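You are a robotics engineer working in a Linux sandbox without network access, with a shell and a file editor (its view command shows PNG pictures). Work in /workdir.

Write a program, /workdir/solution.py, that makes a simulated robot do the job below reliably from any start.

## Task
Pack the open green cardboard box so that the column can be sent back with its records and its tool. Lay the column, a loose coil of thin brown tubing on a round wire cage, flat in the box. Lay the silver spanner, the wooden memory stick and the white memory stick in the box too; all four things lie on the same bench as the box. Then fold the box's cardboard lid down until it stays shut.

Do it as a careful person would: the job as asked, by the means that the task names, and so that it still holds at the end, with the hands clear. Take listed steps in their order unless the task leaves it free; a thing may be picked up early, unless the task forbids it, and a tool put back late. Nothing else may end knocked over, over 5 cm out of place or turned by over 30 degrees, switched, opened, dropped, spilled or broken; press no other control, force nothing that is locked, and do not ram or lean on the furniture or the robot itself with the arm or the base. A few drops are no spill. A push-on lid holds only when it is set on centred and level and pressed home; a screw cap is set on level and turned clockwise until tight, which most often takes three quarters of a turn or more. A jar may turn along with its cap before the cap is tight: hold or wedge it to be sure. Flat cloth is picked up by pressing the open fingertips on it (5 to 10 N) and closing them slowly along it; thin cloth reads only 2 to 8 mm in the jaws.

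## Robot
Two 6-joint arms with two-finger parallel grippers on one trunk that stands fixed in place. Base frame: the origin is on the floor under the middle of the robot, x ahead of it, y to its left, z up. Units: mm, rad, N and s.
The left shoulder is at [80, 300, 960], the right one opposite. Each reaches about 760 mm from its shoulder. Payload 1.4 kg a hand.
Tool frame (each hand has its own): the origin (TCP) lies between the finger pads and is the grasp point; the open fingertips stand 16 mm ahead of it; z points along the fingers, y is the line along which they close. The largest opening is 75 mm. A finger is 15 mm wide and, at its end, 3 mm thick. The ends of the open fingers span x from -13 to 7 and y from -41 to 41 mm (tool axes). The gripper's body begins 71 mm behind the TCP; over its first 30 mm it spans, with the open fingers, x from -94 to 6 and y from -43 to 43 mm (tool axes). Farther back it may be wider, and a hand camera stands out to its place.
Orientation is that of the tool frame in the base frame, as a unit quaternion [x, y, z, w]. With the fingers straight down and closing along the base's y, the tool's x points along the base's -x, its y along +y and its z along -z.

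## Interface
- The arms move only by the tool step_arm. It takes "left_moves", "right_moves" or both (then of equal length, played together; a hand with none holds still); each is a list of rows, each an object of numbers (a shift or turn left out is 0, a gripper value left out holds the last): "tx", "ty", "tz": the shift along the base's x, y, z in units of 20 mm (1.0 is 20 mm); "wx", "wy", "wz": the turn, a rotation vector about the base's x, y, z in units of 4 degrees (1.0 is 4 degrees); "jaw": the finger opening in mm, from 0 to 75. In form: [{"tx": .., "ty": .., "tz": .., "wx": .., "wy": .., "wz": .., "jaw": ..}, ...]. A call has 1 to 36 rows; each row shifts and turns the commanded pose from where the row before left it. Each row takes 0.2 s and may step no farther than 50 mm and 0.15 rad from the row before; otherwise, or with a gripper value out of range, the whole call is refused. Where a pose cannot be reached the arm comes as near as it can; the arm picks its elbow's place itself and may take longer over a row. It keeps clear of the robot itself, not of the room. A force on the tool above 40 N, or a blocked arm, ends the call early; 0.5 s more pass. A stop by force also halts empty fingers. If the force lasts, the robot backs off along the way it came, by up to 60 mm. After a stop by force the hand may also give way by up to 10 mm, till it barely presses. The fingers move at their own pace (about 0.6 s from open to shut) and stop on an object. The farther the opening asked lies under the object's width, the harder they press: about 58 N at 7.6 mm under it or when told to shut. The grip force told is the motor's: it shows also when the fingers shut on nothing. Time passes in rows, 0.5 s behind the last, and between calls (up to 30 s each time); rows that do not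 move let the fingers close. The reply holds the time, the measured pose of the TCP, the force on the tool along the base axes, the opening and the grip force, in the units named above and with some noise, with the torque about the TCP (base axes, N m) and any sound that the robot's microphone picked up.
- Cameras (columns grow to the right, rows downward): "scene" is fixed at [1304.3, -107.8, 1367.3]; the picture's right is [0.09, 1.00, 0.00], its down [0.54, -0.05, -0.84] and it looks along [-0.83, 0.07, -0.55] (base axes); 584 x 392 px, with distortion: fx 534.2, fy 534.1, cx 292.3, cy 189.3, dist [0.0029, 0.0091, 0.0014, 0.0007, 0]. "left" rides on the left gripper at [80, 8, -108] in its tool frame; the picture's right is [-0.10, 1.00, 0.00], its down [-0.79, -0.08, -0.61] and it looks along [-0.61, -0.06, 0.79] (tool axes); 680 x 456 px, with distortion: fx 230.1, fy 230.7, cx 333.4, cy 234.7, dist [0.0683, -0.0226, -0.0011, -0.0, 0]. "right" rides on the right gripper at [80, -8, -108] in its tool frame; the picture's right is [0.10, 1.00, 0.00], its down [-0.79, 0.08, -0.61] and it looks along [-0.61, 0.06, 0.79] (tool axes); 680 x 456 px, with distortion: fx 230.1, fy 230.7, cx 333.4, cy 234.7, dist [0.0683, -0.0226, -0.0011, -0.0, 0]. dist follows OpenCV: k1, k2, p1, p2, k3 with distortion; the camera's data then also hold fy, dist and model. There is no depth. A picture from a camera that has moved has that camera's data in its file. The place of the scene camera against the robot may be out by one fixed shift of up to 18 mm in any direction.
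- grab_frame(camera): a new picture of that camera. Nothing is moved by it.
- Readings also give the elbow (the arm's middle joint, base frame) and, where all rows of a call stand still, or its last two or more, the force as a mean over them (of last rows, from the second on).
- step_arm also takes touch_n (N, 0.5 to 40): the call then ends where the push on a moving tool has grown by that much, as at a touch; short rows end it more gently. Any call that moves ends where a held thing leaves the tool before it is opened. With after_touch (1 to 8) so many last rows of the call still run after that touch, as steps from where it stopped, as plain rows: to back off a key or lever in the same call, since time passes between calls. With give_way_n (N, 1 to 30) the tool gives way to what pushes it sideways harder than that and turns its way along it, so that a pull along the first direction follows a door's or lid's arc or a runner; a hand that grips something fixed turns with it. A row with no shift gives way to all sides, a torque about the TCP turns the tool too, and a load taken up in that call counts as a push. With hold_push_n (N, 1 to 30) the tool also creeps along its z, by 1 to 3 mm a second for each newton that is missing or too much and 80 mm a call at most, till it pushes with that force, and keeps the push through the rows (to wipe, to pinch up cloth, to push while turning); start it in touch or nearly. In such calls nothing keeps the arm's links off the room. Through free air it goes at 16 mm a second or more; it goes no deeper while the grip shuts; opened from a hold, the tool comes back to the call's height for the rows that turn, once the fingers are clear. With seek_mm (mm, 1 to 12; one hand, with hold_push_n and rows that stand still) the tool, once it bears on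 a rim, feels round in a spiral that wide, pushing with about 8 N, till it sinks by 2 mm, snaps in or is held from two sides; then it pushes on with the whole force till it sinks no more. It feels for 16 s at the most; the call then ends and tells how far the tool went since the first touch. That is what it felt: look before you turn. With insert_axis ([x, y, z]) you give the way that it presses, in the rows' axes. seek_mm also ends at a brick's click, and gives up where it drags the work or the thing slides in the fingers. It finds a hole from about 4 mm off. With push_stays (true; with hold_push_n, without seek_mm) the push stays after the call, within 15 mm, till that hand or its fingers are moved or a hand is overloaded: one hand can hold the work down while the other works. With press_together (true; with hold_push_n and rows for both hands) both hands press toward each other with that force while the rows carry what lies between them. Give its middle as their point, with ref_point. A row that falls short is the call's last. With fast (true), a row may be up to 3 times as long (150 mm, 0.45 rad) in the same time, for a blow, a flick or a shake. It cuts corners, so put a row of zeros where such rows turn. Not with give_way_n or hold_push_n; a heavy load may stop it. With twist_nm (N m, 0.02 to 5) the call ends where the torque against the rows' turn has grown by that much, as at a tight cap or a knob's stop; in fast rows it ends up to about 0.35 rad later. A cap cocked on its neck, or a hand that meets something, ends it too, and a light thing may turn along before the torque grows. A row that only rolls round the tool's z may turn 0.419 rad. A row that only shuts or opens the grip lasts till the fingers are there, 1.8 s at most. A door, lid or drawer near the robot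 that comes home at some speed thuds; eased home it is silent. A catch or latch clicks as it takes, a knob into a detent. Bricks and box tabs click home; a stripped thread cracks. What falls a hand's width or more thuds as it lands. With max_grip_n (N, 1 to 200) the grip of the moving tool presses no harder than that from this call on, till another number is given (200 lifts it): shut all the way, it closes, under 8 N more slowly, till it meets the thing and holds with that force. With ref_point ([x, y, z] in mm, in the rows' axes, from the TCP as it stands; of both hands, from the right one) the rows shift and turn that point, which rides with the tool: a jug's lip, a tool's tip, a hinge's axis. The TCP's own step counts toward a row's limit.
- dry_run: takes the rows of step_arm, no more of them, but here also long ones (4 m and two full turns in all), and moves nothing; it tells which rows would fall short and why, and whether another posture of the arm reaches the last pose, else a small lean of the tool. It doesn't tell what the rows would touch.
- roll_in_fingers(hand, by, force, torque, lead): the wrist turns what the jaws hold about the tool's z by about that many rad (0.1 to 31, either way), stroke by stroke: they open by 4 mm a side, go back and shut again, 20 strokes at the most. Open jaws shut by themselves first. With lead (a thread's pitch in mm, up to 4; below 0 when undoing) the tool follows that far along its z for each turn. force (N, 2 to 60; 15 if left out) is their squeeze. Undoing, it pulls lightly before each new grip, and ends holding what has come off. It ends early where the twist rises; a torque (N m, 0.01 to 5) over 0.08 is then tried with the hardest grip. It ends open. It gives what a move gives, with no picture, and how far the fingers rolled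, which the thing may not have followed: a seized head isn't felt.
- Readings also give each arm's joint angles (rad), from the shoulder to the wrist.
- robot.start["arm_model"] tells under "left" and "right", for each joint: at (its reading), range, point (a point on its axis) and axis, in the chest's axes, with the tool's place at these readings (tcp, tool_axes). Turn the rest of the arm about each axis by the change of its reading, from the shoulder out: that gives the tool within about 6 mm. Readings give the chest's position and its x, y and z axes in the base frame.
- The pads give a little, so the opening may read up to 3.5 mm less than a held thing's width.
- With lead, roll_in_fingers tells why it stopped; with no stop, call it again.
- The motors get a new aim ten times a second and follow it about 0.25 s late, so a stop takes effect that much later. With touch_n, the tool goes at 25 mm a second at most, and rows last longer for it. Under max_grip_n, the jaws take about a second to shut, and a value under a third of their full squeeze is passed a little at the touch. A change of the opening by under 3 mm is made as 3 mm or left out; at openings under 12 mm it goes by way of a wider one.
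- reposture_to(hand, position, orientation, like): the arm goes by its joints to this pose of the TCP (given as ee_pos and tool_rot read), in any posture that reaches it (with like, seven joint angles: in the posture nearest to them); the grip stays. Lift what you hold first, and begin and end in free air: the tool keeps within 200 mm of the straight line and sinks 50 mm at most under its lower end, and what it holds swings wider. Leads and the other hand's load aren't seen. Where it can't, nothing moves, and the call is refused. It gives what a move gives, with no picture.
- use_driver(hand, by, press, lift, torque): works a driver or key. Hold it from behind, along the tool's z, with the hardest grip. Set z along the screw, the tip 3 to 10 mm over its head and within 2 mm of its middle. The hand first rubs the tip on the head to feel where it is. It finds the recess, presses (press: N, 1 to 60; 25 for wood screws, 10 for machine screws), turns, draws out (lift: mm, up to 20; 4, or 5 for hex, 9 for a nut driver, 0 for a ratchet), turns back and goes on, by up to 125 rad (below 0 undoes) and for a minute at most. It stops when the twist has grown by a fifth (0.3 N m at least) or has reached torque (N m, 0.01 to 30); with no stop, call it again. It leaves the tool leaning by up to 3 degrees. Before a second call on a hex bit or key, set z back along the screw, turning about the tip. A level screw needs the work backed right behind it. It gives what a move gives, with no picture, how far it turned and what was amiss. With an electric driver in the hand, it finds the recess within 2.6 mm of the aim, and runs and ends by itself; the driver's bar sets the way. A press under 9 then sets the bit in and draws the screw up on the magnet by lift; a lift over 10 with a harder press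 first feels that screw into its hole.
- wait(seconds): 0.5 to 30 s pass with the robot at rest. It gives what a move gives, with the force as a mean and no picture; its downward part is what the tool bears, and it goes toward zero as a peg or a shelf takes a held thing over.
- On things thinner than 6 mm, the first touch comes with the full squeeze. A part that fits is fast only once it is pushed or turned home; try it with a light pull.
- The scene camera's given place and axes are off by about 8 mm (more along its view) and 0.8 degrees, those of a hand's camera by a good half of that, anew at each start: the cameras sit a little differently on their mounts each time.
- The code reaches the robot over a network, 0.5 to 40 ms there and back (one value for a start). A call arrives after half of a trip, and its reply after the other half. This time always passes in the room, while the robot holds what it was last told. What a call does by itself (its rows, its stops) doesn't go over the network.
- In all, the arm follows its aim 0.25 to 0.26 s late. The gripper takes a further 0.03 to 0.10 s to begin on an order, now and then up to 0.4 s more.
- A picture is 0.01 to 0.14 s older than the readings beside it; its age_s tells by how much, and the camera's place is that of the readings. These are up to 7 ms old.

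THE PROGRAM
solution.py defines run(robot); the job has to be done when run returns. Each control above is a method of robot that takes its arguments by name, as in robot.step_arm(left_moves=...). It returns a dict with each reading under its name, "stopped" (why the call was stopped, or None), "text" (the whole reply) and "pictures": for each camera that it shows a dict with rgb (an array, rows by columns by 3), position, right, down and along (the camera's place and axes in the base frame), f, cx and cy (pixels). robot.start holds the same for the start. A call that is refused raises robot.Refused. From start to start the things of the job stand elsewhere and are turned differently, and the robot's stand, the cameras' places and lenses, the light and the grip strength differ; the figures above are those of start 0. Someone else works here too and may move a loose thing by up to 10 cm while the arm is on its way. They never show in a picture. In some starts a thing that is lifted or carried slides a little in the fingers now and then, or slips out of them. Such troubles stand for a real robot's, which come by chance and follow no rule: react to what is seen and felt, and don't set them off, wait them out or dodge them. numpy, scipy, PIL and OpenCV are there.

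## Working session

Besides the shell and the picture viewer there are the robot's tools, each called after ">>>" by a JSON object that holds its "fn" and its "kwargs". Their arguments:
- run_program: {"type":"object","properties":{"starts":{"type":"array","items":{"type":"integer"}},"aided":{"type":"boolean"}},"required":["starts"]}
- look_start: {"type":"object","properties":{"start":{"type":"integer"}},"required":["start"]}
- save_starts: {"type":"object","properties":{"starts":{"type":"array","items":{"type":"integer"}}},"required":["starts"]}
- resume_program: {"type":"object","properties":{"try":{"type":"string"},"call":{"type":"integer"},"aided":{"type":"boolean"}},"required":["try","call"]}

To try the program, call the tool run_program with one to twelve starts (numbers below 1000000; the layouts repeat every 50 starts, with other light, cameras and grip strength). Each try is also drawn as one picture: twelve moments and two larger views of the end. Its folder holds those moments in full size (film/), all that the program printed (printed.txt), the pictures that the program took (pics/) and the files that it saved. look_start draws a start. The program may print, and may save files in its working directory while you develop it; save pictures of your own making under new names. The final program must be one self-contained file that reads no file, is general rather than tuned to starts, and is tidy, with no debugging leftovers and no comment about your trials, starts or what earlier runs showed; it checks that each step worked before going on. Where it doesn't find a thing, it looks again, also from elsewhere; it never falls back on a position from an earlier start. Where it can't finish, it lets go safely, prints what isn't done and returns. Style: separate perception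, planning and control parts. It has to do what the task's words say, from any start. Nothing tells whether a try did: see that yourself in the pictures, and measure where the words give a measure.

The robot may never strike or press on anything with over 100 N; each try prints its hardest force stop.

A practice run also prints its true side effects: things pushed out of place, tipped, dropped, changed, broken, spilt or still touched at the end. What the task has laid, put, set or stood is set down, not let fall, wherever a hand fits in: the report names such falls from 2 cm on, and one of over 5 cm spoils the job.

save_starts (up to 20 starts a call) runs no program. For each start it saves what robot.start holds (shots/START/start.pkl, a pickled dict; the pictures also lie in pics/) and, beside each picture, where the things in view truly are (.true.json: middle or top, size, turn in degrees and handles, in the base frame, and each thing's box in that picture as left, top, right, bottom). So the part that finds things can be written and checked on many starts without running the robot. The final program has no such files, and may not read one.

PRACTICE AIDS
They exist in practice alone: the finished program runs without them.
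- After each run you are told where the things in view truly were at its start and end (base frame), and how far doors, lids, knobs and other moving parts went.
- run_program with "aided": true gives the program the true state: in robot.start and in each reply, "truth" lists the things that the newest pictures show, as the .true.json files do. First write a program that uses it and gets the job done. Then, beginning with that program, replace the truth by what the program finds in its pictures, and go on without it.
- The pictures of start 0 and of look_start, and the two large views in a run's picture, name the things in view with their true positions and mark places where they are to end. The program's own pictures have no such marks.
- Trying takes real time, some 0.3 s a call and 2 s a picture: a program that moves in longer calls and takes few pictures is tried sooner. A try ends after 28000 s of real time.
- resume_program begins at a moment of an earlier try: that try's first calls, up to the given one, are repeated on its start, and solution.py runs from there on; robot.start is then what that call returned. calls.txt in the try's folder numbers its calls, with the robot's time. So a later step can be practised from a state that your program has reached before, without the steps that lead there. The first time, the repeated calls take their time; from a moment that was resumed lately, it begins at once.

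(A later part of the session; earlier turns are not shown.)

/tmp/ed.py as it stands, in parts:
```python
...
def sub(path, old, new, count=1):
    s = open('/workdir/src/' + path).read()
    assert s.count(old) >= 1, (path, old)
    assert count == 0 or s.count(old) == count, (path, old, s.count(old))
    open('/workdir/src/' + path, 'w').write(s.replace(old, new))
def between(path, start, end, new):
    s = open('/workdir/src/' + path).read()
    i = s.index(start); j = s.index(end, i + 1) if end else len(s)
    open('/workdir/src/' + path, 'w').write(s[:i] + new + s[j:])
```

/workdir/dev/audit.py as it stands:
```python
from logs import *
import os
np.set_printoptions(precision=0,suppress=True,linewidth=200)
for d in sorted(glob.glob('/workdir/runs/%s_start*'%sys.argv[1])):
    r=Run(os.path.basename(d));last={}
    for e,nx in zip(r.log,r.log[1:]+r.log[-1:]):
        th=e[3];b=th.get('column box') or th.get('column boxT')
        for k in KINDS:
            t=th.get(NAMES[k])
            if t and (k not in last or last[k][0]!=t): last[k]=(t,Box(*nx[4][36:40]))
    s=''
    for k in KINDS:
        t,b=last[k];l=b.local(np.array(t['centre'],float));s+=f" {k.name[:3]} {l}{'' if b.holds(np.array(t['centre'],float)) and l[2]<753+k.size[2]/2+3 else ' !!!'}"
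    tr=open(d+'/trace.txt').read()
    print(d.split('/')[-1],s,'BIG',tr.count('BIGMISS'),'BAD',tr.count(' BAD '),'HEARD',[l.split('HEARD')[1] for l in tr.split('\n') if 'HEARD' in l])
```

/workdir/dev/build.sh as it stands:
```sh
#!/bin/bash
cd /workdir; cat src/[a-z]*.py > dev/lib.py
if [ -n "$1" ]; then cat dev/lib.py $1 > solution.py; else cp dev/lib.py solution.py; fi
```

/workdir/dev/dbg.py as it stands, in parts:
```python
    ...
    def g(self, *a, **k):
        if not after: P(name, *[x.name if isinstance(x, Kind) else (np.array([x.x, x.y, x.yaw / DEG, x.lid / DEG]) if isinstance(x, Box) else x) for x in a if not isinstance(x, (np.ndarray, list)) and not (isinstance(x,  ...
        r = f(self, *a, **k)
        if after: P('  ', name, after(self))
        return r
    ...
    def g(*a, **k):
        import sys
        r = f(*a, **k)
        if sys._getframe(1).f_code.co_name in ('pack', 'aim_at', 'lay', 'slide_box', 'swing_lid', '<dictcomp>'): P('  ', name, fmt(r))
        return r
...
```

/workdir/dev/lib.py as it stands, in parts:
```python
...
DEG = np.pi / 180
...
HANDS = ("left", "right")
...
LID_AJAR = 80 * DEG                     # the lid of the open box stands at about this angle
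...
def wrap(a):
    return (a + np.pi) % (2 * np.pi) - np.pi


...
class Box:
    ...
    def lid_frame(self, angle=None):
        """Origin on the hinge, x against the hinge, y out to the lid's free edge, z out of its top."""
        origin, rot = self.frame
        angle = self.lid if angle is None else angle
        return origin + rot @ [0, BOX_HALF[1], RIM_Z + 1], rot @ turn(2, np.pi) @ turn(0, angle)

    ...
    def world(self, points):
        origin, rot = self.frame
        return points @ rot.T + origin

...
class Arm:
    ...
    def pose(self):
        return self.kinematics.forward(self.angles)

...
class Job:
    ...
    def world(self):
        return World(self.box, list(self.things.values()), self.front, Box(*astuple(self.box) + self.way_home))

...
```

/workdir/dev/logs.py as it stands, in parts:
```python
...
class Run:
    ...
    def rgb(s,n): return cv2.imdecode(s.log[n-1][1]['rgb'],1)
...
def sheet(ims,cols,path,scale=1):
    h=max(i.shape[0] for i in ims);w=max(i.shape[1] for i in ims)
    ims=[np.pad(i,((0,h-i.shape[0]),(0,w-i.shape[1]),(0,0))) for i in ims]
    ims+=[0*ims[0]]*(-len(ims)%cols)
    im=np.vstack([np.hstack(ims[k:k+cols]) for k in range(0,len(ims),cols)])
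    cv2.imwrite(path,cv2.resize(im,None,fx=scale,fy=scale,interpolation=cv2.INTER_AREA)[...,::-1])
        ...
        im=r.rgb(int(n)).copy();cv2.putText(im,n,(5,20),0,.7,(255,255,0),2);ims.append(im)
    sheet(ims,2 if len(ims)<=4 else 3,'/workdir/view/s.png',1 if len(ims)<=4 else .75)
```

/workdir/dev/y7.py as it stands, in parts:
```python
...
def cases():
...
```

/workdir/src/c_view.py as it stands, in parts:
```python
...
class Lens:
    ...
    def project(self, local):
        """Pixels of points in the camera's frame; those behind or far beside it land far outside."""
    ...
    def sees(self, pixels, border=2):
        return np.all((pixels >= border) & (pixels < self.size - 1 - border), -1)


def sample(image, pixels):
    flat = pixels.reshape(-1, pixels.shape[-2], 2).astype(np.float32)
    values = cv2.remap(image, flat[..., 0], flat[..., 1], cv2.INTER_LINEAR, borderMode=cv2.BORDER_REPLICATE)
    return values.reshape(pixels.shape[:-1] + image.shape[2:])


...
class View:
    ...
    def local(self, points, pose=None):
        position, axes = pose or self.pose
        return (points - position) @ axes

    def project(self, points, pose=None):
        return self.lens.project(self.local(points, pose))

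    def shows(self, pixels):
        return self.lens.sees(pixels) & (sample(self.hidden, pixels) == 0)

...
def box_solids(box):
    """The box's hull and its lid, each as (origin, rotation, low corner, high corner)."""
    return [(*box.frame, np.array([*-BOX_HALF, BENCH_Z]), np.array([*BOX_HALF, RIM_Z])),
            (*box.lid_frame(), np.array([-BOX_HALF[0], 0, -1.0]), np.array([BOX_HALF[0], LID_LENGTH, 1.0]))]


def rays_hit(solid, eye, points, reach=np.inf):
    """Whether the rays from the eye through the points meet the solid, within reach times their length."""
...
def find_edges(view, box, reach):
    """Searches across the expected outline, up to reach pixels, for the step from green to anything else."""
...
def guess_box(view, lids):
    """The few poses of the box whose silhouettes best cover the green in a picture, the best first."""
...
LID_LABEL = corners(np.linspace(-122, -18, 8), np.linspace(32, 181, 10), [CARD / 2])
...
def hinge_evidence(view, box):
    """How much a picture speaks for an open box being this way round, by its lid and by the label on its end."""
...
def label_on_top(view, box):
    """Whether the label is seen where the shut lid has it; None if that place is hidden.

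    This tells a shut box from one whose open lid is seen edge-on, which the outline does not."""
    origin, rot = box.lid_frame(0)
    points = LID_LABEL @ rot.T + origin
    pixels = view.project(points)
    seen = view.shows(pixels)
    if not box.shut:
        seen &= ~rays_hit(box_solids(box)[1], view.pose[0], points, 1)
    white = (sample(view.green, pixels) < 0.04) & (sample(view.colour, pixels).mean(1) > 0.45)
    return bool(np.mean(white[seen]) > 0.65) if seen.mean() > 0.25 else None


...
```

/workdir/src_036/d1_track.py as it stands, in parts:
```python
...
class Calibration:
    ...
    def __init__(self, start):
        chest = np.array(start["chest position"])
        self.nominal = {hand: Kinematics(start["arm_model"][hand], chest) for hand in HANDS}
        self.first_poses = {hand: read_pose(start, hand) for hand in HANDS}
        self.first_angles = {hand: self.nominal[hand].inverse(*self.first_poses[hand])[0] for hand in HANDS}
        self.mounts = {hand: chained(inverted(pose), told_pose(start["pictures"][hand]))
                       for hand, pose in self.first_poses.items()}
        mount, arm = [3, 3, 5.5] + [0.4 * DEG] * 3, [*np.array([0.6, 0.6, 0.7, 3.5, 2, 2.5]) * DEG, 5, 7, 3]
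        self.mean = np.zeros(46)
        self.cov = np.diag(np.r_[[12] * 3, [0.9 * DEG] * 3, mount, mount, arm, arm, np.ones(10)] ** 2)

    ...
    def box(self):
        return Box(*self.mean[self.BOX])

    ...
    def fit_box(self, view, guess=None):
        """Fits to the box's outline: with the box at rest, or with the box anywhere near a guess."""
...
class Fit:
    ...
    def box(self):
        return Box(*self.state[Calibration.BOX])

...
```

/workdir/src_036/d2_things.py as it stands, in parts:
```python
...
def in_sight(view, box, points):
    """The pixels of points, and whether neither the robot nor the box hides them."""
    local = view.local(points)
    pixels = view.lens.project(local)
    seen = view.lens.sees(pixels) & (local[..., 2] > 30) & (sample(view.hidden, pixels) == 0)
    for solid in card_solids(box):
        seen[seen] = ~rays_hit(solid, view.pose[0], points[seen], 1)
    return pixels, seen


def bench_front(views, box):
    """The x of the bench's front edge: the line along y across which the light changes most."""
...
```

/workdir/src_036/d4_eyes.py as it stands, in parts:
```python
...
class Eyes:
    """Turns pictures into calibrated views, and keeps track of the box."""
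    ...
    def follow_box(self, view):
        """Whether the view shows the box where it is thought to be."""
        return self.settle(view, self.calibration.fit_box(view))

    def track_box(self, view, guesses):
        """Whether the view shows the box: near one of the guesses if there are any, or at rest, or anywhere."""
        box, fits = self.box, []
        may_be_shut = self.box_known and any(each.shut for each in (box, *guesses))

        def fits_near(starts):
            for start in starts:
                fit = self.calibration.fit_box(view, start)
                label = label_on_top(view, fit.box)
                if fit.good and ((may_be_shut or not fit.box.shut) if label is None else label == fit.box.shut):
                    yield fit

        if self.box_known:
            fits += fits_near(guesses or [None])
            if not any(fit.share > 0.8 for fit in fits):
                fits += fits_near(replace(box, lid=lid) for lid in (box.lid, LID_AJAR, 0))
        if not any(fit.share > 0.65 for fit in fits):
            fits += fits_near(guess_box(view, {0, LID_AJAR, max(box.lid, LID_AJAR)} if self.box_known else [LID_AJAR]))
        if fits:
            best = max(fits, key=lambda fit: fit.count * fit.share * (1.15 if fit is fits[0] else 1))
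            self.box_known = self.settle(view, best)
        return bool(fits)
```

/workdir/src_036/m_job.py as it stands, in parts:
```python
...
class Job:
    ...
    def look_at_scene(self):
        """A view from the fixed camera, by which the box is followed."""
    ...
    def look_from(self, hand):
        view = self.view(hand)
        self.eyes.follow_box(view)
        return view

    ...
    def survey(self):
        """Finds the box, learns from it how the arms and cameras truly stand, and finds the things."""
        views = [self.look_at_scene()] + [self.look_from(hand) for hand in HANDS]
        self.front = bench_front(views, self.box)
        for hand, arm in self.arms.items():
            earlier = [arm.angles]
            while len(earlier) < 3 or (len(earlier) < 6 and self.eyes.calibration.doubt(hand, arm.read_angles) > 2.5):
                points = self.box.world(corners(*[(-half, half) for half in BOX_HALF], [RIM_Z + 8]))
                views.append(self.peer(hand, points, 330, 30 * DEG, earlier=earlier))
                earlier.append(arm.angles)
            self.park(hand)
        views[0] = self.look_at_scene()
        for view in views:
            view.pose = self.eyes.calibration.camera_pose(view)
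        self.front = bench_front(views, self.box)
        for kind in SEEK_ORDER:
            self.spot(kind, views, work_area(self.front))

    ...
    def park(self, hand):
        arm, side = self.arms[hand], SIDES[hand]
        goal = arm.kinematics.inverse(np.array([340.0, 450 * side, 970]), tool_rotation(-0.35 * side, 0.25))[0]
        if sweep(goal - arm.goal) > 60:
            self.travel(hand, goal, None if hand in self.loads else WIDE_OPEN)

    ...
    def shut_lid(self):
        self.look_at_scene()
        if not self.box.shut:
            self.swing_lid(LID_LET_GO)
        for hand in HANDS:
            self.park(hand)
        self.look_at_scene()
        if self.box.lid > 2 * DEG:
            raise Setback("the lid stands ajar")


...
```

```bash
cd /workdir/dev && export OMP_NUM_THREADS=1 && python - <<'E'
import sys
sys.path.insert(0,'/workdir/dev')
from ed import *
sub('d2_things.py', "view.lens.sees(pixels) & (local[..., 2] > 30) & (sample(view.hidden, pixels) == 0)", "view.shows(pixels) & (local[..., 2] > 30)")
sub('d1_track.py', "mount, mount, arm, arm, np.ones(10)] ** 2)", "mount, mount, arm, arm, self.AT_REST, np.ones(6)] ** 2)")
between('d4_eyes.py', "        def fits_near(starts):", "        if fits:", '''        def right_way_round(found):
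            if self.box_known:
                return any(abs(wrap(found.yaw - each.yaw)) < np.pi / 2 for each in (box, *guesses))
            return hinge_evidence(view, found) > hinge_evidence(view, found.turned_about)

        def fits_near(starts):
            for start in starts:
                fit = self.calibration.fit_box(view, start)
                label = label_on_top(view, fit.box)
                lid_agrees = (may_be_shut or not fit.box.shut) if label is None else label == fit.box.shut
                if fit.good and lid_agrees and right_way_round(fit.box):
                    yield fit

        if self.box_known:
            fits += fits_near(guesses or [None])
            if not any(fit.share > 0.8 for fit in fits):
                fits += fits_near(replace(box, lid=lid) for lid in (box.lid, LID_AJAR, 0))
        if not any(fit.share > 0.65 for fit in fits):
            rough = guess_box(view, {0, LID_AJAR, max(box.lid, LID_AJAR)} if self.box_known else [LID_AJAR])
            fits += fits_near(rough + [each.turned_about for each in rough])
''')
sub('m_job.py', '''        views = [self.look_at_scene()] + [self.look_from(hand) for hand in HANDS]
        self.front = bench_front(views, self.box)
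        for hand, arm in self.arms.items():
            earlier = [arm.angles]
''', '''        views, first = [self.view(hand) for hand in HANDS], {hand: arm.angles for hand, arm in self.arms.items()}
        for hand in HANDS:
            self.park(hand)
        views.insert(0, self.look_at_scene())
        for view in views[1:]:
            self.eyes.follow_box(view)
        self.front = bench_front(views, self.box)
        for hand, arm in self.arms.items():
            earlier = [first[hand]]
''')
sub('c_view.py', "white = (sample(view.green, pixels) < 0.04) &", "white = (sample(view.green, pixels) < 0.06) &")
E
cd /workdir && dev/build.sh dev/dbg.py && cd dev && cat > y8.py <<'E'
from y7 import *
import time
k=int(sys.argv[1]);res=[]
for i,(name,st,pic,reading,t) in enumerate(cases()):
    if i%2!=k: continue
    E=Eyes(st);v=E.view('scene',pic,reading,{});t0=time.process_time()
    ok=E.track_box(v,[]);b=E.box
    e=np.array([b.x-t.x,b.y-t.y,wrap(b.yaw-t.yaw)/DEG,(b.lid-t.lid)/DEG])
    f=E.calibration.fit_box(v)
    res.append(time.process_time()-t0)
    if not ok or np.any(np.abs(e)>[35,35,3,3]) or f.share<.85: print(name,ok,e,f.count,round(f.share,2),flush=True)
print(len(res),np.mean(res))
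E
(python y8.py 0 > y8a.out 2>&1 &  python y8.py 1 > y8b.out 2>&1; wait); cat y8a.out y8b.out
```

```text
96 0.3894767654166664
96 0.38462436594791666
```

```bash
cd /workdir/dev && export OMP_NUM_THREADS=1 && grep -n "front" ../src/*.py | cut -c1-170 | head -30; cat > y9.py <<'E'
from logs import *
import os
np.set_printoptions(precision=2,suppress=True,linewidth=200)
out=[]
for d in sorted(glob.glob('/workdir/runs/02[248]_start*')+glob.glob('/workdir/runs/03[56]_start*')):
    if d.endswith('153'): continue
    r=Run(os.path.basename(d))
    ns=[i+1 for i,e in enumerate(r.log) if e[0]=='scene']
    shut=[n for n in ns if r.log[n-1][3].get('column box lid',{}).get('now',80)<3]
    for n in ns[::7]+shut[:1]+shut[-1:]:
        v=r.view(n);b=r.E.box
        b.lid=r.th['column box lid']['now']*DEG
        o,rot=b.lid_frame(0);pts=LID_LABEL@rot.T+o;px=v.project(pts)
        seen=v.shows(px)
        cov=rays_hit(box_solids(b)[1],v.pose[0],pts,1) if b.lid>10*DEG else np.zeros(len(pts),bool)
        out.append((d.split('/')[-1],n,b.lid/DEG,seen,cov,sample(v.green,px),sample(v.colour,px).mean(1)))
for name,f in (('.04 .45',lambda g,c:(g<.04)&(c>.45)),('.06 .45',lambda g,c:(g<.06)&(c>.45)),('.08 .55',lambda g,c:(g<.08)&(c>.55))):
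    sh=[(np.mean(f(g,c)[s]),d,n) for d,n,l,s,cv,g,c in out if l<3 and s.mean()>.25]
    op=[(np.mean(f(g,c)[s&~cv]),d,n) for d,n,l,s,cv,g,c in out if l>30 and (s&~cv).mean()>.25]
    print(name,len(sh),len(op));print(' shut',[(round(a,2),d,n) for a,d,n in sorted(sh)[:4]]);print(' open',[(round(a,2),d,n) for a,d,n in sorted(op)[-5:]])
print('shut green med',np.percentile([np.median(g[s]) for d,n,l,s,cv,g,c in out if l<3 and s.mean()>.25],[0,5,50,95,100]),'bright',np.percentile([np.median(c[s]) for d,n,l,s,cv,g,c in out if l<3 and s.mean()>.25],[0,5,50,95,100]))
print('open green med',np.percentile([np.median(g[s&~cv]) for d,n,l,s,cv,g,c in out if l>30 and (s&~cv).mean()>.25],[0,5,50,95,100]),'bright',np.percentile([np.median(c[s&~cv]) for d,n,l,s,cv,g,c in out if l>30 and (s&~cv).mean()>.25],[0,5,50,95,100]))
E
python y9.py
```

```text
../src/b_geom.py:240:    front: float                        # the x of the bench's edge
../src/c_view.py:56:    """The colour of the bench in front of the robot, or None if the picture shows too little of it."""
../src/d2_things.py:8:def work_area(front):
../src/d2_things.py:9:    return np.array([[front - CAGE_OUTER, -600.0], [front + WORK_DEPTH, 620.0]])
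../src/d2_things.py:84:def bench_front(views, box):
../src/d2_things.py:85:    """The x of the bench's front edge: the line along y across which the light changes most."""
../src/d2_things.py:125:            seen &= self.in_box | (self.points[..., 0] > world.front)
../src/d2_things.py:215:    world = replace(world, front=world.front - CAGE_OUTER) if kind is COLUMN else world
../src/d2_things.py:225:    yaw = tag_direction(views, replace(world, front=0), centre) if kind is COLUMN else pose[2]
../src/e_clear.py:57:    gear = outside(world.front + WORK_DEPTH - centres[..., 0], centres[..., 2] - BENCH_Z - GEAR_HEIGHT)
../src/g_grasp.py:86:            beyond = ramp(tip[:, 0], world.front + 8, world.front + 2)
../src/i_stage.py:31:            steps = [(World(box, [], world.front), pose_of(box, choice), SLIDE_OPENING, 20, 20) for box in boxes]
../src/i_stage.py:63:    blocked = swept[..., 0].max((1, 2)) > max(world.front + WORK_DEPTH - 20, swept[0, 0, :, 0].max() + 3)
../src/i_stage.py:64:    blocked |= wanted.x + shifts[:, 0] < min(world.front + FIRM_STAND, world.box.x)
../src/i_stage.py:81:    for x, y in ((box.x - 20, box.y), (max(HANDY_X, world.front + FIRM_STAND), 40 * side)):
../src/m_job.py:25:        self.front = 0.0                        # the x of the bench's edge
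../src/m_job.py:75:        return World(self.box, list(self.things.values()), self.front, Box(*astuple(self.box) + self.way_home))
../src/m_job.py:121:        self.front = bench_front(views, self.box)
../src/m_job.py:132:        self.front = bench_front(views, self.box)
../src/m_job.py:134:            self.spot(kind, views, work_area(self.front))
../src/m_job.py:167:        if self.spot(kind, views, work_area(self.front)):
../src/m_job.py:172:                if self.spot(kind, [self.peer(hand, points, 260)], work_area(self.front)):
.04 .45 140 338
 shut [(np.float64(0.98), '036_start150', 65), (np.float64(0.98), '036_start150', 67), (np.float64(0.98), '036_start150', 77), (np.float64(0.99), '022_start111', 71)]
 open [(np.float64(0.17), '024_start107', 99), (np.float64(0.18), '036_start159', 57), (np.float64(0.19), '036_start162', 72), (np.float64(0.21), '035_start107', 66), (np.float64(0.22), '028_start119', 81)]
.06 .45 140 338
 shut [(np.float64(0.98), '036_start150', 65), (np.float64(0.98), '036_start150', 67), (np.float64(0.98), '036_start150', 77), (np.float64(0.99), '022_start111', 71)]
 open [(np.float64(0.19), '022_start101', 69), (np.float64(0.19), '024_start107', 99), (np.float64(0.21), '035_start107', 66), (np.float64(0.22), '028_start119', 81), (np.float64(0.24), '036_start162', 72)]
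.08 .55 140 338
 shut [(np.float64(0.98), '022_start111', 71), (np.float64(0.98), '022_start111', 72), (np.float64(0.98), '022_start130', 67), (np.float64(0.98), '022_start130', 68)]
 open [(np.float64(0.13), '024_start107', 70), (np.float64(0.14), '024_start107', 99), (np.float64(0.15), '036_start162', 44), (np.float64(0.17), '028_start119', 81), (np.float64(0.18), '036_start162', 72)]
shut green med [-0.02 -0.01 -0.01  0.    0.  ] bright [0.97 1.05 1.11 1.17 1.19]
open green med [0.05 0.09 0.15 0.19 0.2 ] bright [0.13 0.18 0.3  0.42 0.48]
```

```bash
cd /workdir/dev && export OMP_NUM_THREADS=1 && python - <<'E'
import sys
sys.path.insert(0,'/workdir/dev')
from ed import *
sub('c_view.py', "white = (sample(view.green, pixels) < 0.06) & (sample(view.colour, pixels).mean(1) > 0.45)", "white = (sample(view.green, pixels) < 0.08) & (sample(view.colour, pixels).mean(1) > 0.6)")
sub('m_job.py', "self.front = 0.0                        # the x of the bench's edge", "self.front = 500.0                      # the x of the bench's edge; beyond the hands until it is seen")
E
cd /workdir && dev/build.sh && python dev/lint.py && dev/build.sh dev/dbg.py
```

```text
used once: []
2330 lines; longest 120
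```

>>> {"fn": "run_program", "kwargs": {"starts": [153,150,253,300,303,211,163,164,165,166,167,168], "aided": true}}

```text
start 153: the program ran to its end; ended at 304 s after 218 calls; force stops 0; side effects: none; picture: runs/038_start153/film.png
truly, at the start (base frame, mm): capillary column middle [441.0, 377.0, 767.0], turned -100.0 degrees; column box top [508.0, 13.0, 753.0], turned -120.0 degrees; wooden memory stick middle [557.0, -227.0, 755.0], turned -156.0 degrees; white memory stick middle [489.0, -310.0, 754.0], turned 34.0 degrees; 10 mm spanner middle [603.0, -422.0, 753.0], turned 16.0 degrees; column box lid middle [585.0, -31.0, 955.0], turned to 79.9 degrees (shut 0.0, open 100.0); column box middle [508.0, 13.0, 799.0], turned -120.0 degrees; headspace cap middle [805.0, -260.0, 821.0], turned -90.0 degrees; headspace cap middle [805.0, -364.0, 821.0], turned -90.0 degrees; headspace cap middle [813.0, -312.0, 821.0], turned -90.0 degrees; headspace vial middle [805.0, -260.0, 787.0], turned -90.0 degrees; headspace vial middle [805.0, -364.0, 787.0], turned -90.0 degrees; headspace vial middle [813.0, -312.0, 787.0], turned -90.0 degrees; vial cap middle [804.0, -143.0, 782.0], turned -90.0 degrees
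truly, at the end (base frame, mm): capillary column middle [528.0, 59.0, 771.0], turned -79.0 degrees; column box lid middle [508.0, 13.0, 849.0], turned to -0.0 degrees (shut 0.0, open 100.0)
truly, parts that move: column box lid turns from 0 (shut) to 100 (open) degrees: 79.9 at the start, -0 to 79.9 on the way, -0 at the end
The box is packed and shut.

start 150: the program ran to its end; ended at 291 s after 208 calls; force stops 0; side effects: none; picture: runs/038_start150/film.png
truly, at the start (base frame, mm): capillary column middle [661.0, 278.0, 767.0], turned 115.0 degrees; column box top [600.0, -25.0, 753.0], turned -22.0 degrees; wooden memory stick middle [510.0, -304.0, 755.0], turned 107.0 degrees; white memory stick middle [516.0, -450.0, 754.0], turned -115.0 degrees; 10 mm spanner middle [618.0, -279.0, 753.0], turned 57.0 degrees; column box lid middle [633.0, 57.0, 955.0], turned to 79.9 degrees (shut 0.0, open 100.0); column box middle [600.0, -25.0, 799.0], turned -22.0 degrees
truly, at the end (base frame, mm): capillary column middle [650.0, -45.0, 771.0], turned 43.0 degrees; white memory stick middle [522.0, 28.0, 758.0], turned -123.0 degrees; column box lid middle [599.0, -26.0, 849.0], turned to -0.0 degrees (shut 0.0, open 100.0)
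truly, parts that move: column box lid turns from 0 (shut) to 100 (open) degrees: 79.9 at the start, -0 to 80 on the way, -0 at the end
The box is packed and shut.

start 253: the program ran to its end; ended at 298 s after 209 calls; force stops 0; side effects: none; picture: runs/038_start253/film.png
truly, at the start (base frame, mm): capillary column middle [441.0, 377.0, 767.0], turned -100.0 degrees; column box top [508.0, 13.0, 753.0], turned -120.0 degrees; wooden memory stick middle [557.0, -227.0, 755.0], turned -156.0 degrees; white memory stick middle [489.0, -310.0, 754.0], turned 34.0 degrees; 10 mm spanner middle [603.0, -422.0, 753.0], turned 16.0 degrees; column box lid middle [585.0, -31.0, 955.0], turned to 79.9 degrees (shut 0.0, open 100.0); column box middle [508.0, 13.0, 799.0], turned -120.0 degrees; headspace cap middle [805.0, -260.0, 821.0], turned -90.0 degrees; headspace cap middle [805.0, -364.0, 821.0], turned -90.0 degrees; headspace cap middle [813.0, -312.0, 821.0], turned -90.0 degrees; headspace vial middle [805.0, -260.0, 787.0], turned -90.0 degrees; headspace vial middle [805.0, -364.0, 787.0], turned -90.0 degrees; headspace vial middle [813.0, -312.0, 787.0], turned -90.0 degrees; vial cap middle [804.0, -200.0, 782.0], turned -90.0 degrees; vial cap middle [804.0, -143.0, 782.0], turned -90.0 degrees
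truly, at the end (base frame, mm): capillary column middle [524.0, 55.0, 771.0], turned -103.0 degrees; column box lid middle [505.0, 14.0, 849.0], turned to -0.0 degrees (shut 0.0, open 100.0)
truly, parts that move: column box lid turns from 0 (shut) to 100 (open) degrees: 79.9 at the start, -0 to 79.9 on the way, -0 at the end; vortex switch turns from -10 (shut) to 10 (open) degrees: -10 at the start, -10 to -10 on the way, -10 at the end
The box is packed and shut.

start 300: the program ran to its end; ended at 312 s after 218 calls; force stops 0; side effects: none; picture: runs/038_start300/film.png
truly, at the start (base frame, mm): capillary column middle [661.0, 278.0, 767.0], turned 115.0 degrees; column box top [600.0, -25.0, 753.0], turned -22.0 degrees; wooden memory stick middle [510.0, -304.0, 755.0], turned 107.0 degrees; white memory stick middle [516.0, -450.0, 754.0], turned -115.0 degrees; 10 mm spanner middle [618.0, -279.0, 753.0], turned 57.0 degrees; column box lid middle [633.0, 57.0, 955.0], turned to 79.9 degrees (shut 0.0, open 100.0); column box middle [600.0, -25.0, 799.0], turned -22.0 degrees
truly, at the end (base frame, mm): capillary column middle [649.0, -41.0, 771.0], turned 48.0 degrees; white memory stick middle [540.0, -76.0, 758.0], turned -26.0 degrees; column box lid middle [599.0, -24.0, 849.0], turned to -0.0 degrees (shut 0.0, open 100.0)
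truly, parts that move: column box lid turns from 0 (shut) to 100 (open) degrees: 79.9 at the start, -0 to 79.9 on the way, -0 at the end
The box is packed and shut.

start 303: the program ran to its end; ended at 333 s after 233 calls; force stops 0; side effects: none; picture: runs/038_start303/film.png
truly, at the start (base frame, mm): capillary column middle [441.0, 377.0, 767.0], turned -100.0 degrees; column box top [508.0, 13.0, 753.0], turned -120.0 degrees; wooden memory stick middle [557.0, -227.0, 755.0], turned -156.0 degrees; white memory stick middle [489.0, -310.0, 754.0], turned 34.0 degrees; 10 mm spanner middle [603.0, -422.0, 753.0], turned 16.0 degrees; column box lid middle [585.0, -31.0, 955.0], turned to 79.9 degrees (shut 0.0, open 100.0); column box middle [508.0, 13.0, 799.0], turned -120.0 degrees; headspace cap middle [805.0, -260.0, 821.0], turned -90.0 degrees; headspace cap middle [805.0, -364.0, 821.0], turned -90.0 degrees; headspace cap middle [813.0, -312.0, 821.0], turned -90.0 degrees; headspace vial middle [805.0, -260.0, 787.0], turned -90.0 degrees; headspace vial middle [805.0, -364.0, 787.0], turned -90.0 degrees; headspace vial middle [813.0, -312.0, 787.0], turned -90.0 degrees; vial cap middle [804.0, -200.0, 782.0], turned -90.0 degrees; vial cap middle [804.0, -143.0, 782.0], turned -90.0 degrees
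truly, at the end (base frame, mm): capillary column middle [525.0, 58.0, 771.0], turned -143.0 degrees; column box lid middle [505.0, 14.0, 849.0], turned to -0.0 degrees (shut 0.0, open 100.0)
truly, parts that move: column box lid turns from 0 (shut) to 100 (open) degrees: 79.9 at the start, -0 to 79.9 on the way, -0 at the end; vortex switch turns from -10 (shut) to 10 (open) degrees: -10 at the start, -10 to -10 on the way, -10 at the end
Setback: the right arm was stopped in row 3 (right hand): the held thing left the tool; the commanded pose is now the measured one
The box is packed and shut.

start 211: the program ran to its end; ended at 280 s after 201 calls; force stops 0; side effects: none; picture: runs/038_start211/film.png
truly, at the start (base frame, mm): capillary column middle [501.0, 324.0, 767.0], turned 101.0 degrees; column box top [578.0, -4.0, 753.0], turned -99.0 degrees; wooden memory stick middle [434.0, -313.0, 755.0], turned 116.0 degrees; white memory stick middle [407.0, -230.0, 754.0], turned 9.0 degrees; 10 mm spanner middle [513.0, -381.0, 753.0], turned -98.0 degrees; column box lid middle [666.0, -18.0, 955.0], turned to 79.9 degrees (shut 0.0, open 100.0); column box middle [578.0, -4.0, 799.0], turned -99.0 degrees; headspace cap middle [805.0, -310.0, 821.0], turned -90.0 degrees; headspace vial middle [805.0, -310.0, 787.0], turned -90.0 degrees; vial cap middle [804.0, -250.0, 782.0], turned -90.0 degrees; headspace cap middle [813.0, -362.0, 821.0], turned -90.0 degrees; headspace cap middle [805.0, -414.0, 821.0], turned -90.0 degrees; headspace vial middle [813.0, -362.0, 787.0], turned -90.0 degrees; vial cap middle [804.0, -193.0, 782.0], turned -90.0 degrees; headspace vial middle [805.0, -414.0, 787.0], turned -90.0 degrees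; vial cap middle [804.0, -150.0, 782.0], turned -90.0 degrees
truly, at the end (base frame, mm): white memory stick middle [575.0, -111.0, 758.0], turned -160.0 degrees; column box lid middle [582.0, -3.0, 849.0], turned to -0.0 degrees (shut 0.0, open 100.0)
truly, parts that move: column box lid turns from 0 (shut) to 100 (open) degrees: 79.9 at the start, -0 to 79.9 on the way, -0 at the end
The box is packed and shut.

start 163: the program ran to its end; ended at 493 s after 340 calls; force stops 0; side effects: none; picture: runs/038_start163/film.png
truly, at the start (base frame, mm): capillary column middle [587.0, 331.0, 767.0], turned 174.0 degrees; column box top [613.0, 43.0, 753.0], turned 82.0 degrees; wooden memory stick middle [422.0, -183.0, 755.0], turned 93.0 degrees; white memory stick middle [472.0, -334.0, 754.0], turned 87.0 degrees; 10 mm spanner middle [592.0, -328.0, 753.0], turned -172.0 degrees; column box lid middle [525.0, 56.0, 955.0], turned to 79.9 degrees (shut 0.0, open 100.0); headspace cap middle [805.0, -314.0, 821.0], turned -90.0 degrees; column box middle [613.0, 43.0, 799.0], turned 82.0 degrees; headspace vial middle [805.0, -314.0, 787.0], turned -90.0 degrees; headspace cap middle [805.0, -210.0, 821.0], turned -90.0 degrees; headspace cap middle [813.0, -262.0, 821.0], turned -90.0 degrees; headspace vial middle [805.0, -210.0, 787.0], turned -90.0 degrees; headspace vial middle [813.0, -262.0, 787.0], turned -90.0 degrees; lab beaker middle [815.0, -400.0, 797.0], turned -90.0 degrees; vial cap middle [804.0, -150.0, 782.0], turned -90.0 degrees
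truly, at the end (base frame, mm): column box lid middle [612.0, 45.0, 849.0], turned to -0.0 degrees (shut 0.0, open 100.0); microfibre cloth middle [513.0, -762.0, 753.0], its own corners [[414.0, -660.0, 753.0], [409.0, -854.0, 753.0], [605.0, -861.0, 753.0], [610.0, -666.0, 754.0]], 100% lying open
truly, parts that move: column box lid turns from 0 (shut) to 100 (open) degrees: 79.9 at the start, -0 to 81.2 on the way, -0 at the end; vortex switch turns from -10 (shut) to 10 (open) degrees: -10 at the start, -10 to -10 on the way, -10 at the end
The box is packed and shut.

start 164: the program ran to its end; ended at 397 s after 282 calls; force stops 0; side effects: none; picture: runs/038_start164/film.png
truly, at the start (base frame, mm): capillary column middle [579.0, 309.0, 767.0], turned 117.0 degrees; column box top [572.0, -31.0, 753.0], turned 81.0 degrees; wooden memory stick middle [395.0, -245.0, 755.0], turned 172.0 degrees; white memory stick middle [421.0, -317.0, 754.0], turned 2.0 degrees; 10 mm spanner middle [589.0, -318.0, 753.0], turned -7.0 degrees; column box lid middle [484.0, -18.0, 955.0], turned to 79.9 degrees (shut 0.0, open 100.0); column box middle [572.0, -31.0, 799.0], turned 81.0 degrees; headspace cap middle [805.0, -260.0, 821.0], turned -90.0 degrees; headspace cap middle [805.0, -364.0, 821.0], turned -90.0 degrees; headspace cap middle [813.0, -312.0, 821.0], turned -90.0 degrees; headspace vial middle [805.0, -260.0, 787.0], turned -90.0 degrees; headspace vial middle [805.0, -364.0, 787.0], turned -90.0 degrees; headspace vial middle [813.0, -312.0, 787.0], turned -90.0 degrees; vial cap middle [804.0, -200.0, 782.0], turned -90.0 degrees; sample vial middle [804.0, -200.0, 768.0], turned -90.0 degrees; vial cap middle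 [804.0, -143.0, 782.0], turned -90.0 degrees
truly, at the end (base frame, mm): capillary column middle [570.0, 11.0, 771.0], turned 33.0 degrees; column box lid middle [570.0, -30.0, 849.0], turned to -0.0 degrees (shut 0.0, open 100.0)
truly, parts that move: column box lid turns from 0 (shut) to 100 (open) degrees: 79.9 at the start, -0 to 98.8 on the way, -0 at the end
The box is packed and shut.

start 165: the program ran to its end; ended at 381 s after 251 calls; force stops 0; side effects: none; picture: runs/038_start165/film.png
truly, at the start (base frame, mm): capillary column middle [514.0, 442.0, 767.0], turned -169.0 degrees; column box top [596.0, 44.0, 753.0], turned 173.0 degrees; wooden memory stick middle [448.0, -292.0, 755.0], turned 53.0 degrees; white memory stick middle [388.0, -212.0, 754.0], turned -101.0 degrees; 10 mm spanner middle [540.0, -306.0, 753.0], turned -119.0 degrees; column box lid middle [585.0, -44.0, 955.0], turned to 79.9 degrees (shut 0.0, open 100.0); column box middle [596.0, 44.0, 799.0], turned 173.0 degrees; headspace cap middle [805.0, -314.0, 821.0], turned -90.0 degrees; headspace vial middle [805.0, -314.0, 787.0], turned -90.0 degrees; headspace cap middle [805.0, -210.0, 821.0], turned -90.0 degrees; headspace cap middle [813.0, -262.0, 821.0], turned -90.0 degrees; headspace vial middle [805.0, -210.0, 787.0], turned -90.0 degrees; headspace vial middle [813.0, -262.0, 787.0], turned -90.0 degrees; lab beaker middle [815.0, -400.0, 797.0], turned -90.0 degrees; vial cap middle [804.0, -150.0, 782.0], turned -90.0 degrees
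truly, at the end (base frame, mm): capillary column middle [619.0, 45.0, 771.0], turned 126.0 degrees; column box top [593.0, 45.0, 753.0], turned 173.0 degrees; wooden memory stick middle [605.0, 58.0, 759.0], turned 98.0 degrees; white memory stick middle [624.0, 13.0, 758.0], turned -82.0 degrees; column box lid middle [593.0, 45.0, 849.0], turned to -0.0 degrees (shut 0.0, open 100.0); microfibre cloth middle [513.0, -762.0, 753.0], its own corners [[414.0, -660.0, 753.0], [409.0, -854.0, 753.0], [605.0, -861.0, 753.0], [610.0, -666.0, 754.0]], 100% lying open
truly, parts that move: column box lid turns from 0 (shut) to 100 (open) degrees: 79.9 at the start, -0 to 79.9 on the way, -0 at the end; vortex switch turns from -10 (shut) to 10 (open) degrees: -10 at the start, -10 to -10 on the way, -10 at the end
The box is packed and shut.

start 166: the program ran to its end; ended at 395 s after 267 calls; force stops 0; side effects: none; picture: runs/038_start166/film.png
truly, at the start (base frame, mm): capillary column middle [605.0, 337.0, 767.0], turned 171.0 degrees; column box top [591.0, -100.0, 753.0], turned -134.0 degrees; wooden memory stick middle [491.0, -413.0, 755.0], turned -138.0 degrees; white memory stick middle [403.0, -440.0, 754.0], turned 94.0 degrees; 10 mm spanner middle [586.0, -439.0, 753.0], turned 60.0 degrees; column box lid middle [655.0, -162.0, 955.0], turned to 79.9 degrees (shut 0.0, open 100.0); column box middle [591.0, -100.0, 799.0], turned -134.0 degrees; headspace cap middle [805.0, -310.0, 821.0], turned -90.0 degrees; headspace vial middle [805.0, -310.0, 787.0], turned -90.0 degrees; vial cap middle [804.0, -250.0, 782.0], turned -90.0 degrees; headspace cap middle [813.0, -362.0, 821.0], turned -90.0 degrees; headspace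 cap middle [805.0, -414.0, 821.0], turned -90.0 degrees; headspace vial middle [813.0, -362.0, 787.0], turned -90.0 degrees; headspace vial middle [805.0, -414.0, 787.0], turned -90.0 degrees
truly, at the end (base frame, mm): capillary column middle [623.0, -62.0, 771.0], turned 176.0 degrees; wooden memory stick middle [613.0, -56.0, 759.0], turned -33.0 degrees; white memory stick middle [495.0, -161.0, 758.0], turned 137.0 degrees; 10 mm spanner middle [533.0, -138.0, 757.0], turned -40.0 degrees; column box lid middle [592.0, -100.0, 849.0], turned to -0.0 degrees (shut 0.0, open 100.0)
truly, parts that move: column box lid turns from 0 (shut) to 100 (open) degrees: 79.9 at the start, -0 to 79.9 on the way, -0 at the end; vortex switch turns from -10 (shut) to 10 (open) degrees: -10 at the start, -10 to -10 on the way, -10 at the end
The box is packed and shut.

start 167: the program ran to its end; ended at 389 s after 278 calls; force stops 0; side effects: none; picture: runs/038_start167/film.png
truly, at the start (base frame, mm): capillary column middle [424.0, 383.0, 767.0], turned -12.0 degrees; column box top [538.0, 69.0, 753.0], turned 88.0 degrees; wooden memory stick middle [335.0, -201.0, 755.0], turned 160.0 degrees; white memory stick middle [505.0, -194.0, 754.0], turned 88.0 degrees; 10 mm spanner middle [503.0, -323.0, 753.0], turned -111.0 degrees; column box lid middle [449.0, 71.0, 955.0], turned to 79.9 degrees (shut 0.0, open 100.0); column box middle [538.0, 69.0, 799.0], turned 88.0 degrees; headspace vial middle [763.0, -262.0, 787.0], turned -90.0 degrees; headspace vial middle [755.0, -210.0, 787.0], turned -90.0 degrees
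truly, at the end (base frame, mm): column box lid middle [534.0, 70.0, 849.0], turned to -0.0 degrees (shut 0.0, open 100.0); microfibre cloth middle [463.0, -762.0, 753.0], its own corners [[364.0, -660.0, 753.0], [359.0, -854.0, 753.0], [555.0, -861.0, 753.0], [560.0, -666.0, 754.0]], 100% lying open
truly, parts that move: column box lid turns from 0 (shut) to 100 (open) degrees: 79.9 at the start, -0 to 98.2 on the way, -0 at the end; vortex switch turns from -10 (shut) to 10 (open) degrees: -10 at the start, -10 to -10 on the way, -10 at the end; right key slides from 0 (shut) to 3 (open) mm: -0 at the start, -0 to -0 on the way, -0 at the end; pad zero key slides from 0 (shut) to 3 (open) mm: -0 at the start, -0 to -0 on the way, -0 at the end; down key slides from 0 (shut) to 3 (open) mm: -0 at the start, -0 to -0 on the way, -0 at the end; left key slides from 0 (shut) to 3 (open) mm: -0 at the start, -0 to -0 on the way, -0 at the end; pad dot key slides from 0 (shut) to 3 (open) mm: -0 at the start, -0 to -0 on the way, -0 at the end; second ctrl key slides from 0 (shut) to 3 (open) mm: -0 at the start, -0 to -0 on the way, -0 at the end
The box is packed and shut.

start 168: the program ran to its end; ended at 436 s after 292 calls; force stops 0; side effects: none; picture: runs/038_start168/film.png
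truly, at the start (base frame, mm): capillary column middle [473.0, 360.0, 767.0], turned 57.0 degrees; column box top [579.0, 100.0, 753.0], turned 176.0 degrees; wooden memory stick middle [491.0, -179.0, 755.0], turned 9.0 degrees; white memory stick middle [579.0, -213.0, 754.0], turned -105.0 degrees; 10 mm spanner middle [526.0, -369.0, 753.0], turned 168.0 degrees; column box lid middle [573.0, 11.0, 955.0], turned to 79.9 degrees (shut 0.0, open 100.0); column box middle [579.0, 100.0, 799.0], turned 176.0 degrees; headspace cap middle [805.0, -314.0, 821.0], turned -90.0 degrees; headspace vial middle [805.0, -314.0, 787.0], turned -90.0 degrees; headspace cap middle [805.0, -210.0, 821.0], turned -90.0 degrees; headspace cap middle [813.0, -262.0, 821.0], turned -90.0 degrees; headspace vial middle [805.0, -210.0, 787.0], turned -90.0 degrees; headspace vial middle [813.0, -262.0, 787.0], turned -90.0 degrees; lab beaker middle [815.0, -400.0, 797.0], turned -90.0 degrees; vial cap middle [804.0, -150.0, 782.0], turned -90.0 degrees
truly, at the end (base frame, mm): capillary column middle [611.0, 99.0, 771.0], turned 168.0 degrees; column box lid middle [579.0, 97.0, 849.0], turned to -0.0 degrees (shut 0.0, open 100.0); microfibre cloth middle [513.0, -762.0, 753.0], its own corners [[414.0, -660.0, 753.0], [409.0, -854.0, 753.0], [605.0, -861.0, 753.0], [610.0, -666.0, 754.0]], 100% lying open
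truly, parts that move: column box lid turns from 0 (shut) to 100 (open) degrees: 79.9 at the start, -0 to 96.4 on the way, -0 at the end; vortex switch turns from -10 (shut) to 10 (open) degrees: -10 at the start, -10 to -10 on the way, -10 at the end
Setback: the lid stands ajar
Setback: the lid stands ajar
Setback: the lid stands ajar
Setback: the lid stands ajar
Setback: the lid stands ajar
Setback: the lid stands ajar
Not finished, as the lid stands ajar: the lid is not shut
```

```bash
cd /workdir/dev && export OMP_NUM_THREADS=1 && python audit.py 038; grep -n "shut_lid" -A14 ../runs/038_start168/trace.txt | cut -c1-200 | head -24; cat > y10.py <<'E'
from logs import *
import os
np.set_printoptions(precision=1,suppress=True,linewidth=200)
fin=[]
for d in sorted(glob.glob('/workdir/runs/02[248]_start*')+glob.glob('/workdir/runs/03[568]_start*')):
    r=Run(os.path.basename(d));n=len(r.log)
    if r.log[-1][3]['column box lid']['now']>1: continue
    v=r.view(n,after=False);b=r.E.box
    fs=[r.E.calibration.fit_box(v),r.E.calibration.fit_box(v,replace(b,lid=0))]
    fin.append((abs(fs[0].box.lid/DEG),d[-12:],np.array([b.lid/DEG]+[f.box.lid/DEG for f in fs]),[(f.count,round(f.share,2)) for f in fs]))
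for f in sorted(fin,key=lambda f:-f[0])[:8]: print(*f[1:])
print('fresh',sorted(round(float(f[2][2]),1) for f in fin))
r=Run('038_start168');n=len(r.log);v=r.view(n,after=False);b=r.E.box
im=cv2.resize(r.rgb(n),None,fx=3,fy=3,interpolation=cv2.INTER_CUBIC)
e=find_edges(v,b,3)
for p,i in zip(e.pixels,e.index): cv2.circle(im,tuple(((p+.5)*3).astype(int)),2,(255,255,0) if i else (255,0,0),-1)
c=((v.project(b.world(np.array([0,0,820.])))+.5)*3).astype(int)
sheet([im[max(c[1]-350,0):c[1]+350,max(c[0]-450,0):c[0]+450]],1,'/workdir/view/s.png')
E
python y10.py
```

```text
038_start150  col [ 56.  -0. 771.] spa [-51. -21. 757.] woo [-103.  -27.  759.] whi [-90.  22. 758.] BIG 2 BAD 5 HEARD [' thud']
038_start153  col [-51.  -6. 771.] spa [ 66. -23. 757.] woo [-75. -11. 759.] whi [110. -31. 758.] BIG 0 BAD 2 HEARD [' thud']
038_start163  col [ 47.  -6. 771.] spa [-78. -28. 757.] woo [ 19.  -6. 759.] whi [-115.  -38.  758.] BIG 2 BAD 7 HEARD [' thud']
038_start164  col [ 39.   6. 771.] spa [-82. -15. 757.] woo [-81.  53. 759.] whi [-110.  -54.  758.] BIG 4 BAD 7 HEARD [' thud']
038_start165  col [-25.  -2. 771.] spa [ 95. -23. 757.] woo [ -9. -14. 759.] whi [-34.  29. 758.] BIG 0 BAD 5 HEARD [' thud']
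038_start166  col [-46.  -2. 771.] spa [ 72. -15. 757.] woo [-43. -14. 759.] whi [114. -27. 758.] BIG 5 BAD 3 HEARD [' thud']
038_start167  col [ 49.  -5. 771.] spa [-86. -17. 757.] woo [ 25.  -8. 759.] whi [-109.   40.  758.] BIG 1 BAD 4 HEARD [' thud']
038_start168  col [-33.  -4. 771.] spa [ 87. -20. 757.] woo [-28.  12. 759.] whi [-44. -25. 758.] BIG 0 BAD 4 HEARD [' thud']
038_start211  col [-49.  -3. 771.] spa [ 78. -26. 757.] woo [-29.  -5. 759.] whi [107.  10. 758.] BIG 0 BAD 5 HEARD [' thud']
038_start253  col [-44.  -5. 771.] spa [ 71. -23. 757.] woo [-68. -10. 759.] whi [109. -17. 758.] BIG 0 BAD 3 HEARD [' thud']
038_start300  col [ 51.   3. 771.] spa [-81. -22. 757.] woo [ 55.  -1. 759.] whi [-36. -71. 758.] BIG 1 BAD 4 HEARD [' thud']
038_start303  col [-49.  -6. 771.] spa [ 66. -23. 757.] woo [-33. -11. 759.] whi [106. -22. 758.] BIG 1 BAD 2 HEARD [' thud']
185:[  393 c249 p77] shut_lid
186-[  393 c250 p78] swing_lid 0.10471975511965978
187-[  393 c250 p78]    plan_swing 2 [-0.58, -0.3, 15.65, -0.48, 0.01, -0.0, 15.27, -0.26, 13.68, -0.86, -0.09, 0.11, 18.0]
188-[  393 c250 p78]    plan_swing 2 [-0.96, -0.38, 18.29, -0.18, 0.05, 0.01, 17.08, -0.37, 11.96, -0.0, -0.14, -0.01, 17.77]
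189-[  393 c250 p78]    PATH ends 4 9 min 4 mid 31 len 845 cpu 0.9
190-[  405 c254 p78]    travel left p [ 402.5   16.4 1099.6] miss [ 1.3  0.1 -2. ] F [-1.5, 4.2, -2.4] jaw 15.2 clear 40 12s
191-[  405 c256 p80]    fit left ok  n118 1.00 s2 err [-0.8  0.3  0.5  0.2] off [-0.8  0.4 -0.2 -0.4 -4.4 -1.5] doubt 1.7
192-[  405 c256 p80]    PATH ends 42 9 min 8 mid 99 len 75 cpu 0.2
193-[  409 c259 p80]    travel left p [ 400.8  -25.7 1074.1] miss [ 0.5 -0.6  2.3] F [1.1, -1.4, 2.1] jaw 15.2 clear 10 4s
194-[  426 c274 p80]    settle left p [475.7 199.1 872.3] miss [ 0.9 -0.3  1.5] F [-0.3, 0.0, 2.0] jaw 18.3
195-[  428 c276 p80] HEARD thud
196-[  435 c280 p81]    travel left p [342.9 450.6 970.5] miss [2.8 0.6 0.5] F [1.2, -0.3, -1.4] jaw 74.9 clear 105 5s
197-[  435 c281 p82] SETBACK the lid stands ajar
198-[  435 c281 p82] recover
199:[  435 c281 p82] shut_lid
200-[  435 c283 p84] SETBACK the lid stands ajar
201-[  435 c283 p84] recover
202:[  435 c283 p84] shut_lid
203-[  435 c285 p86] SETBACK the lid stands ajar
204-[  435 c285 p86] recover
205:[  435 c285 p86] shut_lid
206-[  435 c287 p88] SETBACK the lid stands ajar
207-[  435 c287 p88] recover
208:[  435 c287 p88] shut_lid
036_start150 [57.9 56.2 -0.1] [(122, 1.0), (166, 1.0)]
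038_start168 [2.6 2.6 1.6] [(149, 0.94), (149, 0.96)]
024_start114 [1.7 1.5 1.4] [(170, 1.0), (170, 1.0)]
028_start118 [1.3 1.3 1.2] [(155, 1.0), (155, 1.0)]
036_start155 [1. 1. 1.] [(167, 0.99), (167, 0.99)]
036_start156 [1. 1. 1.] [(168, 0.99), (168, 0.99)]
/022_start50 [0.9 0.9 0.9] [(158, 0.93), (158, 0.93)]
038_start165 [0.9 0.9 0.9] [(165, 0.98), (165, 0.98)]
fresh [-0.4, -0.3, -0.1, -0.1, -0.1, -0.1, -0.1, -0.1, -0.0, 0.0, 0.1, 0.1, 0.1, 0.1, 0.2, 0.2, 0.2, 0.2, 0.2, 0.2, 0.2, 0.2, 0.2, 0.3, 0.3, 0.3, 0.3, 0.3, 0.3, 0.3, 0.3, 0.3, 0.4, 0.4, 0.4, 0.4, 0.4, 0.4, 0.4, 0.4, 0.5, 0.5, 0.5, 0.6, 0.6, 0.6, 0.6, 0.6, 0.6, 0.6, 0.6, 0.6, 0.7, 0.7, 0.7, 0.7, 0.7, 0.8, 0.8, 0.8, 0.8, 0.9, 0.9, 0.9, 0.9, 1.0, 1.0, 1.1, 1.2, 1.4, 1.6]
```

View /workdir/view/s.png

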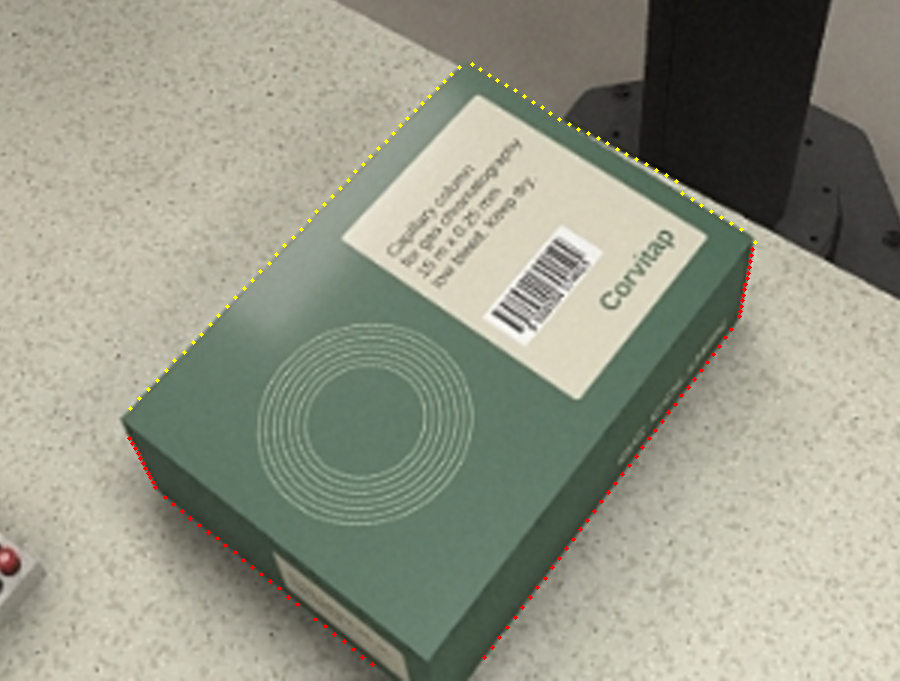

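```bash
cd /workdir && sed -i 's/if self.box.lid > 2 \* DEG:/if self.box.lid > 4 * DEG:/' src/m_job.py && grep -n "4 \* DEG" src/m_job.py && dev/build.sh dev/dbg.py
```

```text
212:        if np.any(np.abs(np.subtract(astuple(before), astuple(self.box))) > [12, 12, 4 * DEG, 5 * DEG]):
412:        if self.box.lid > 4 * DEG:
```

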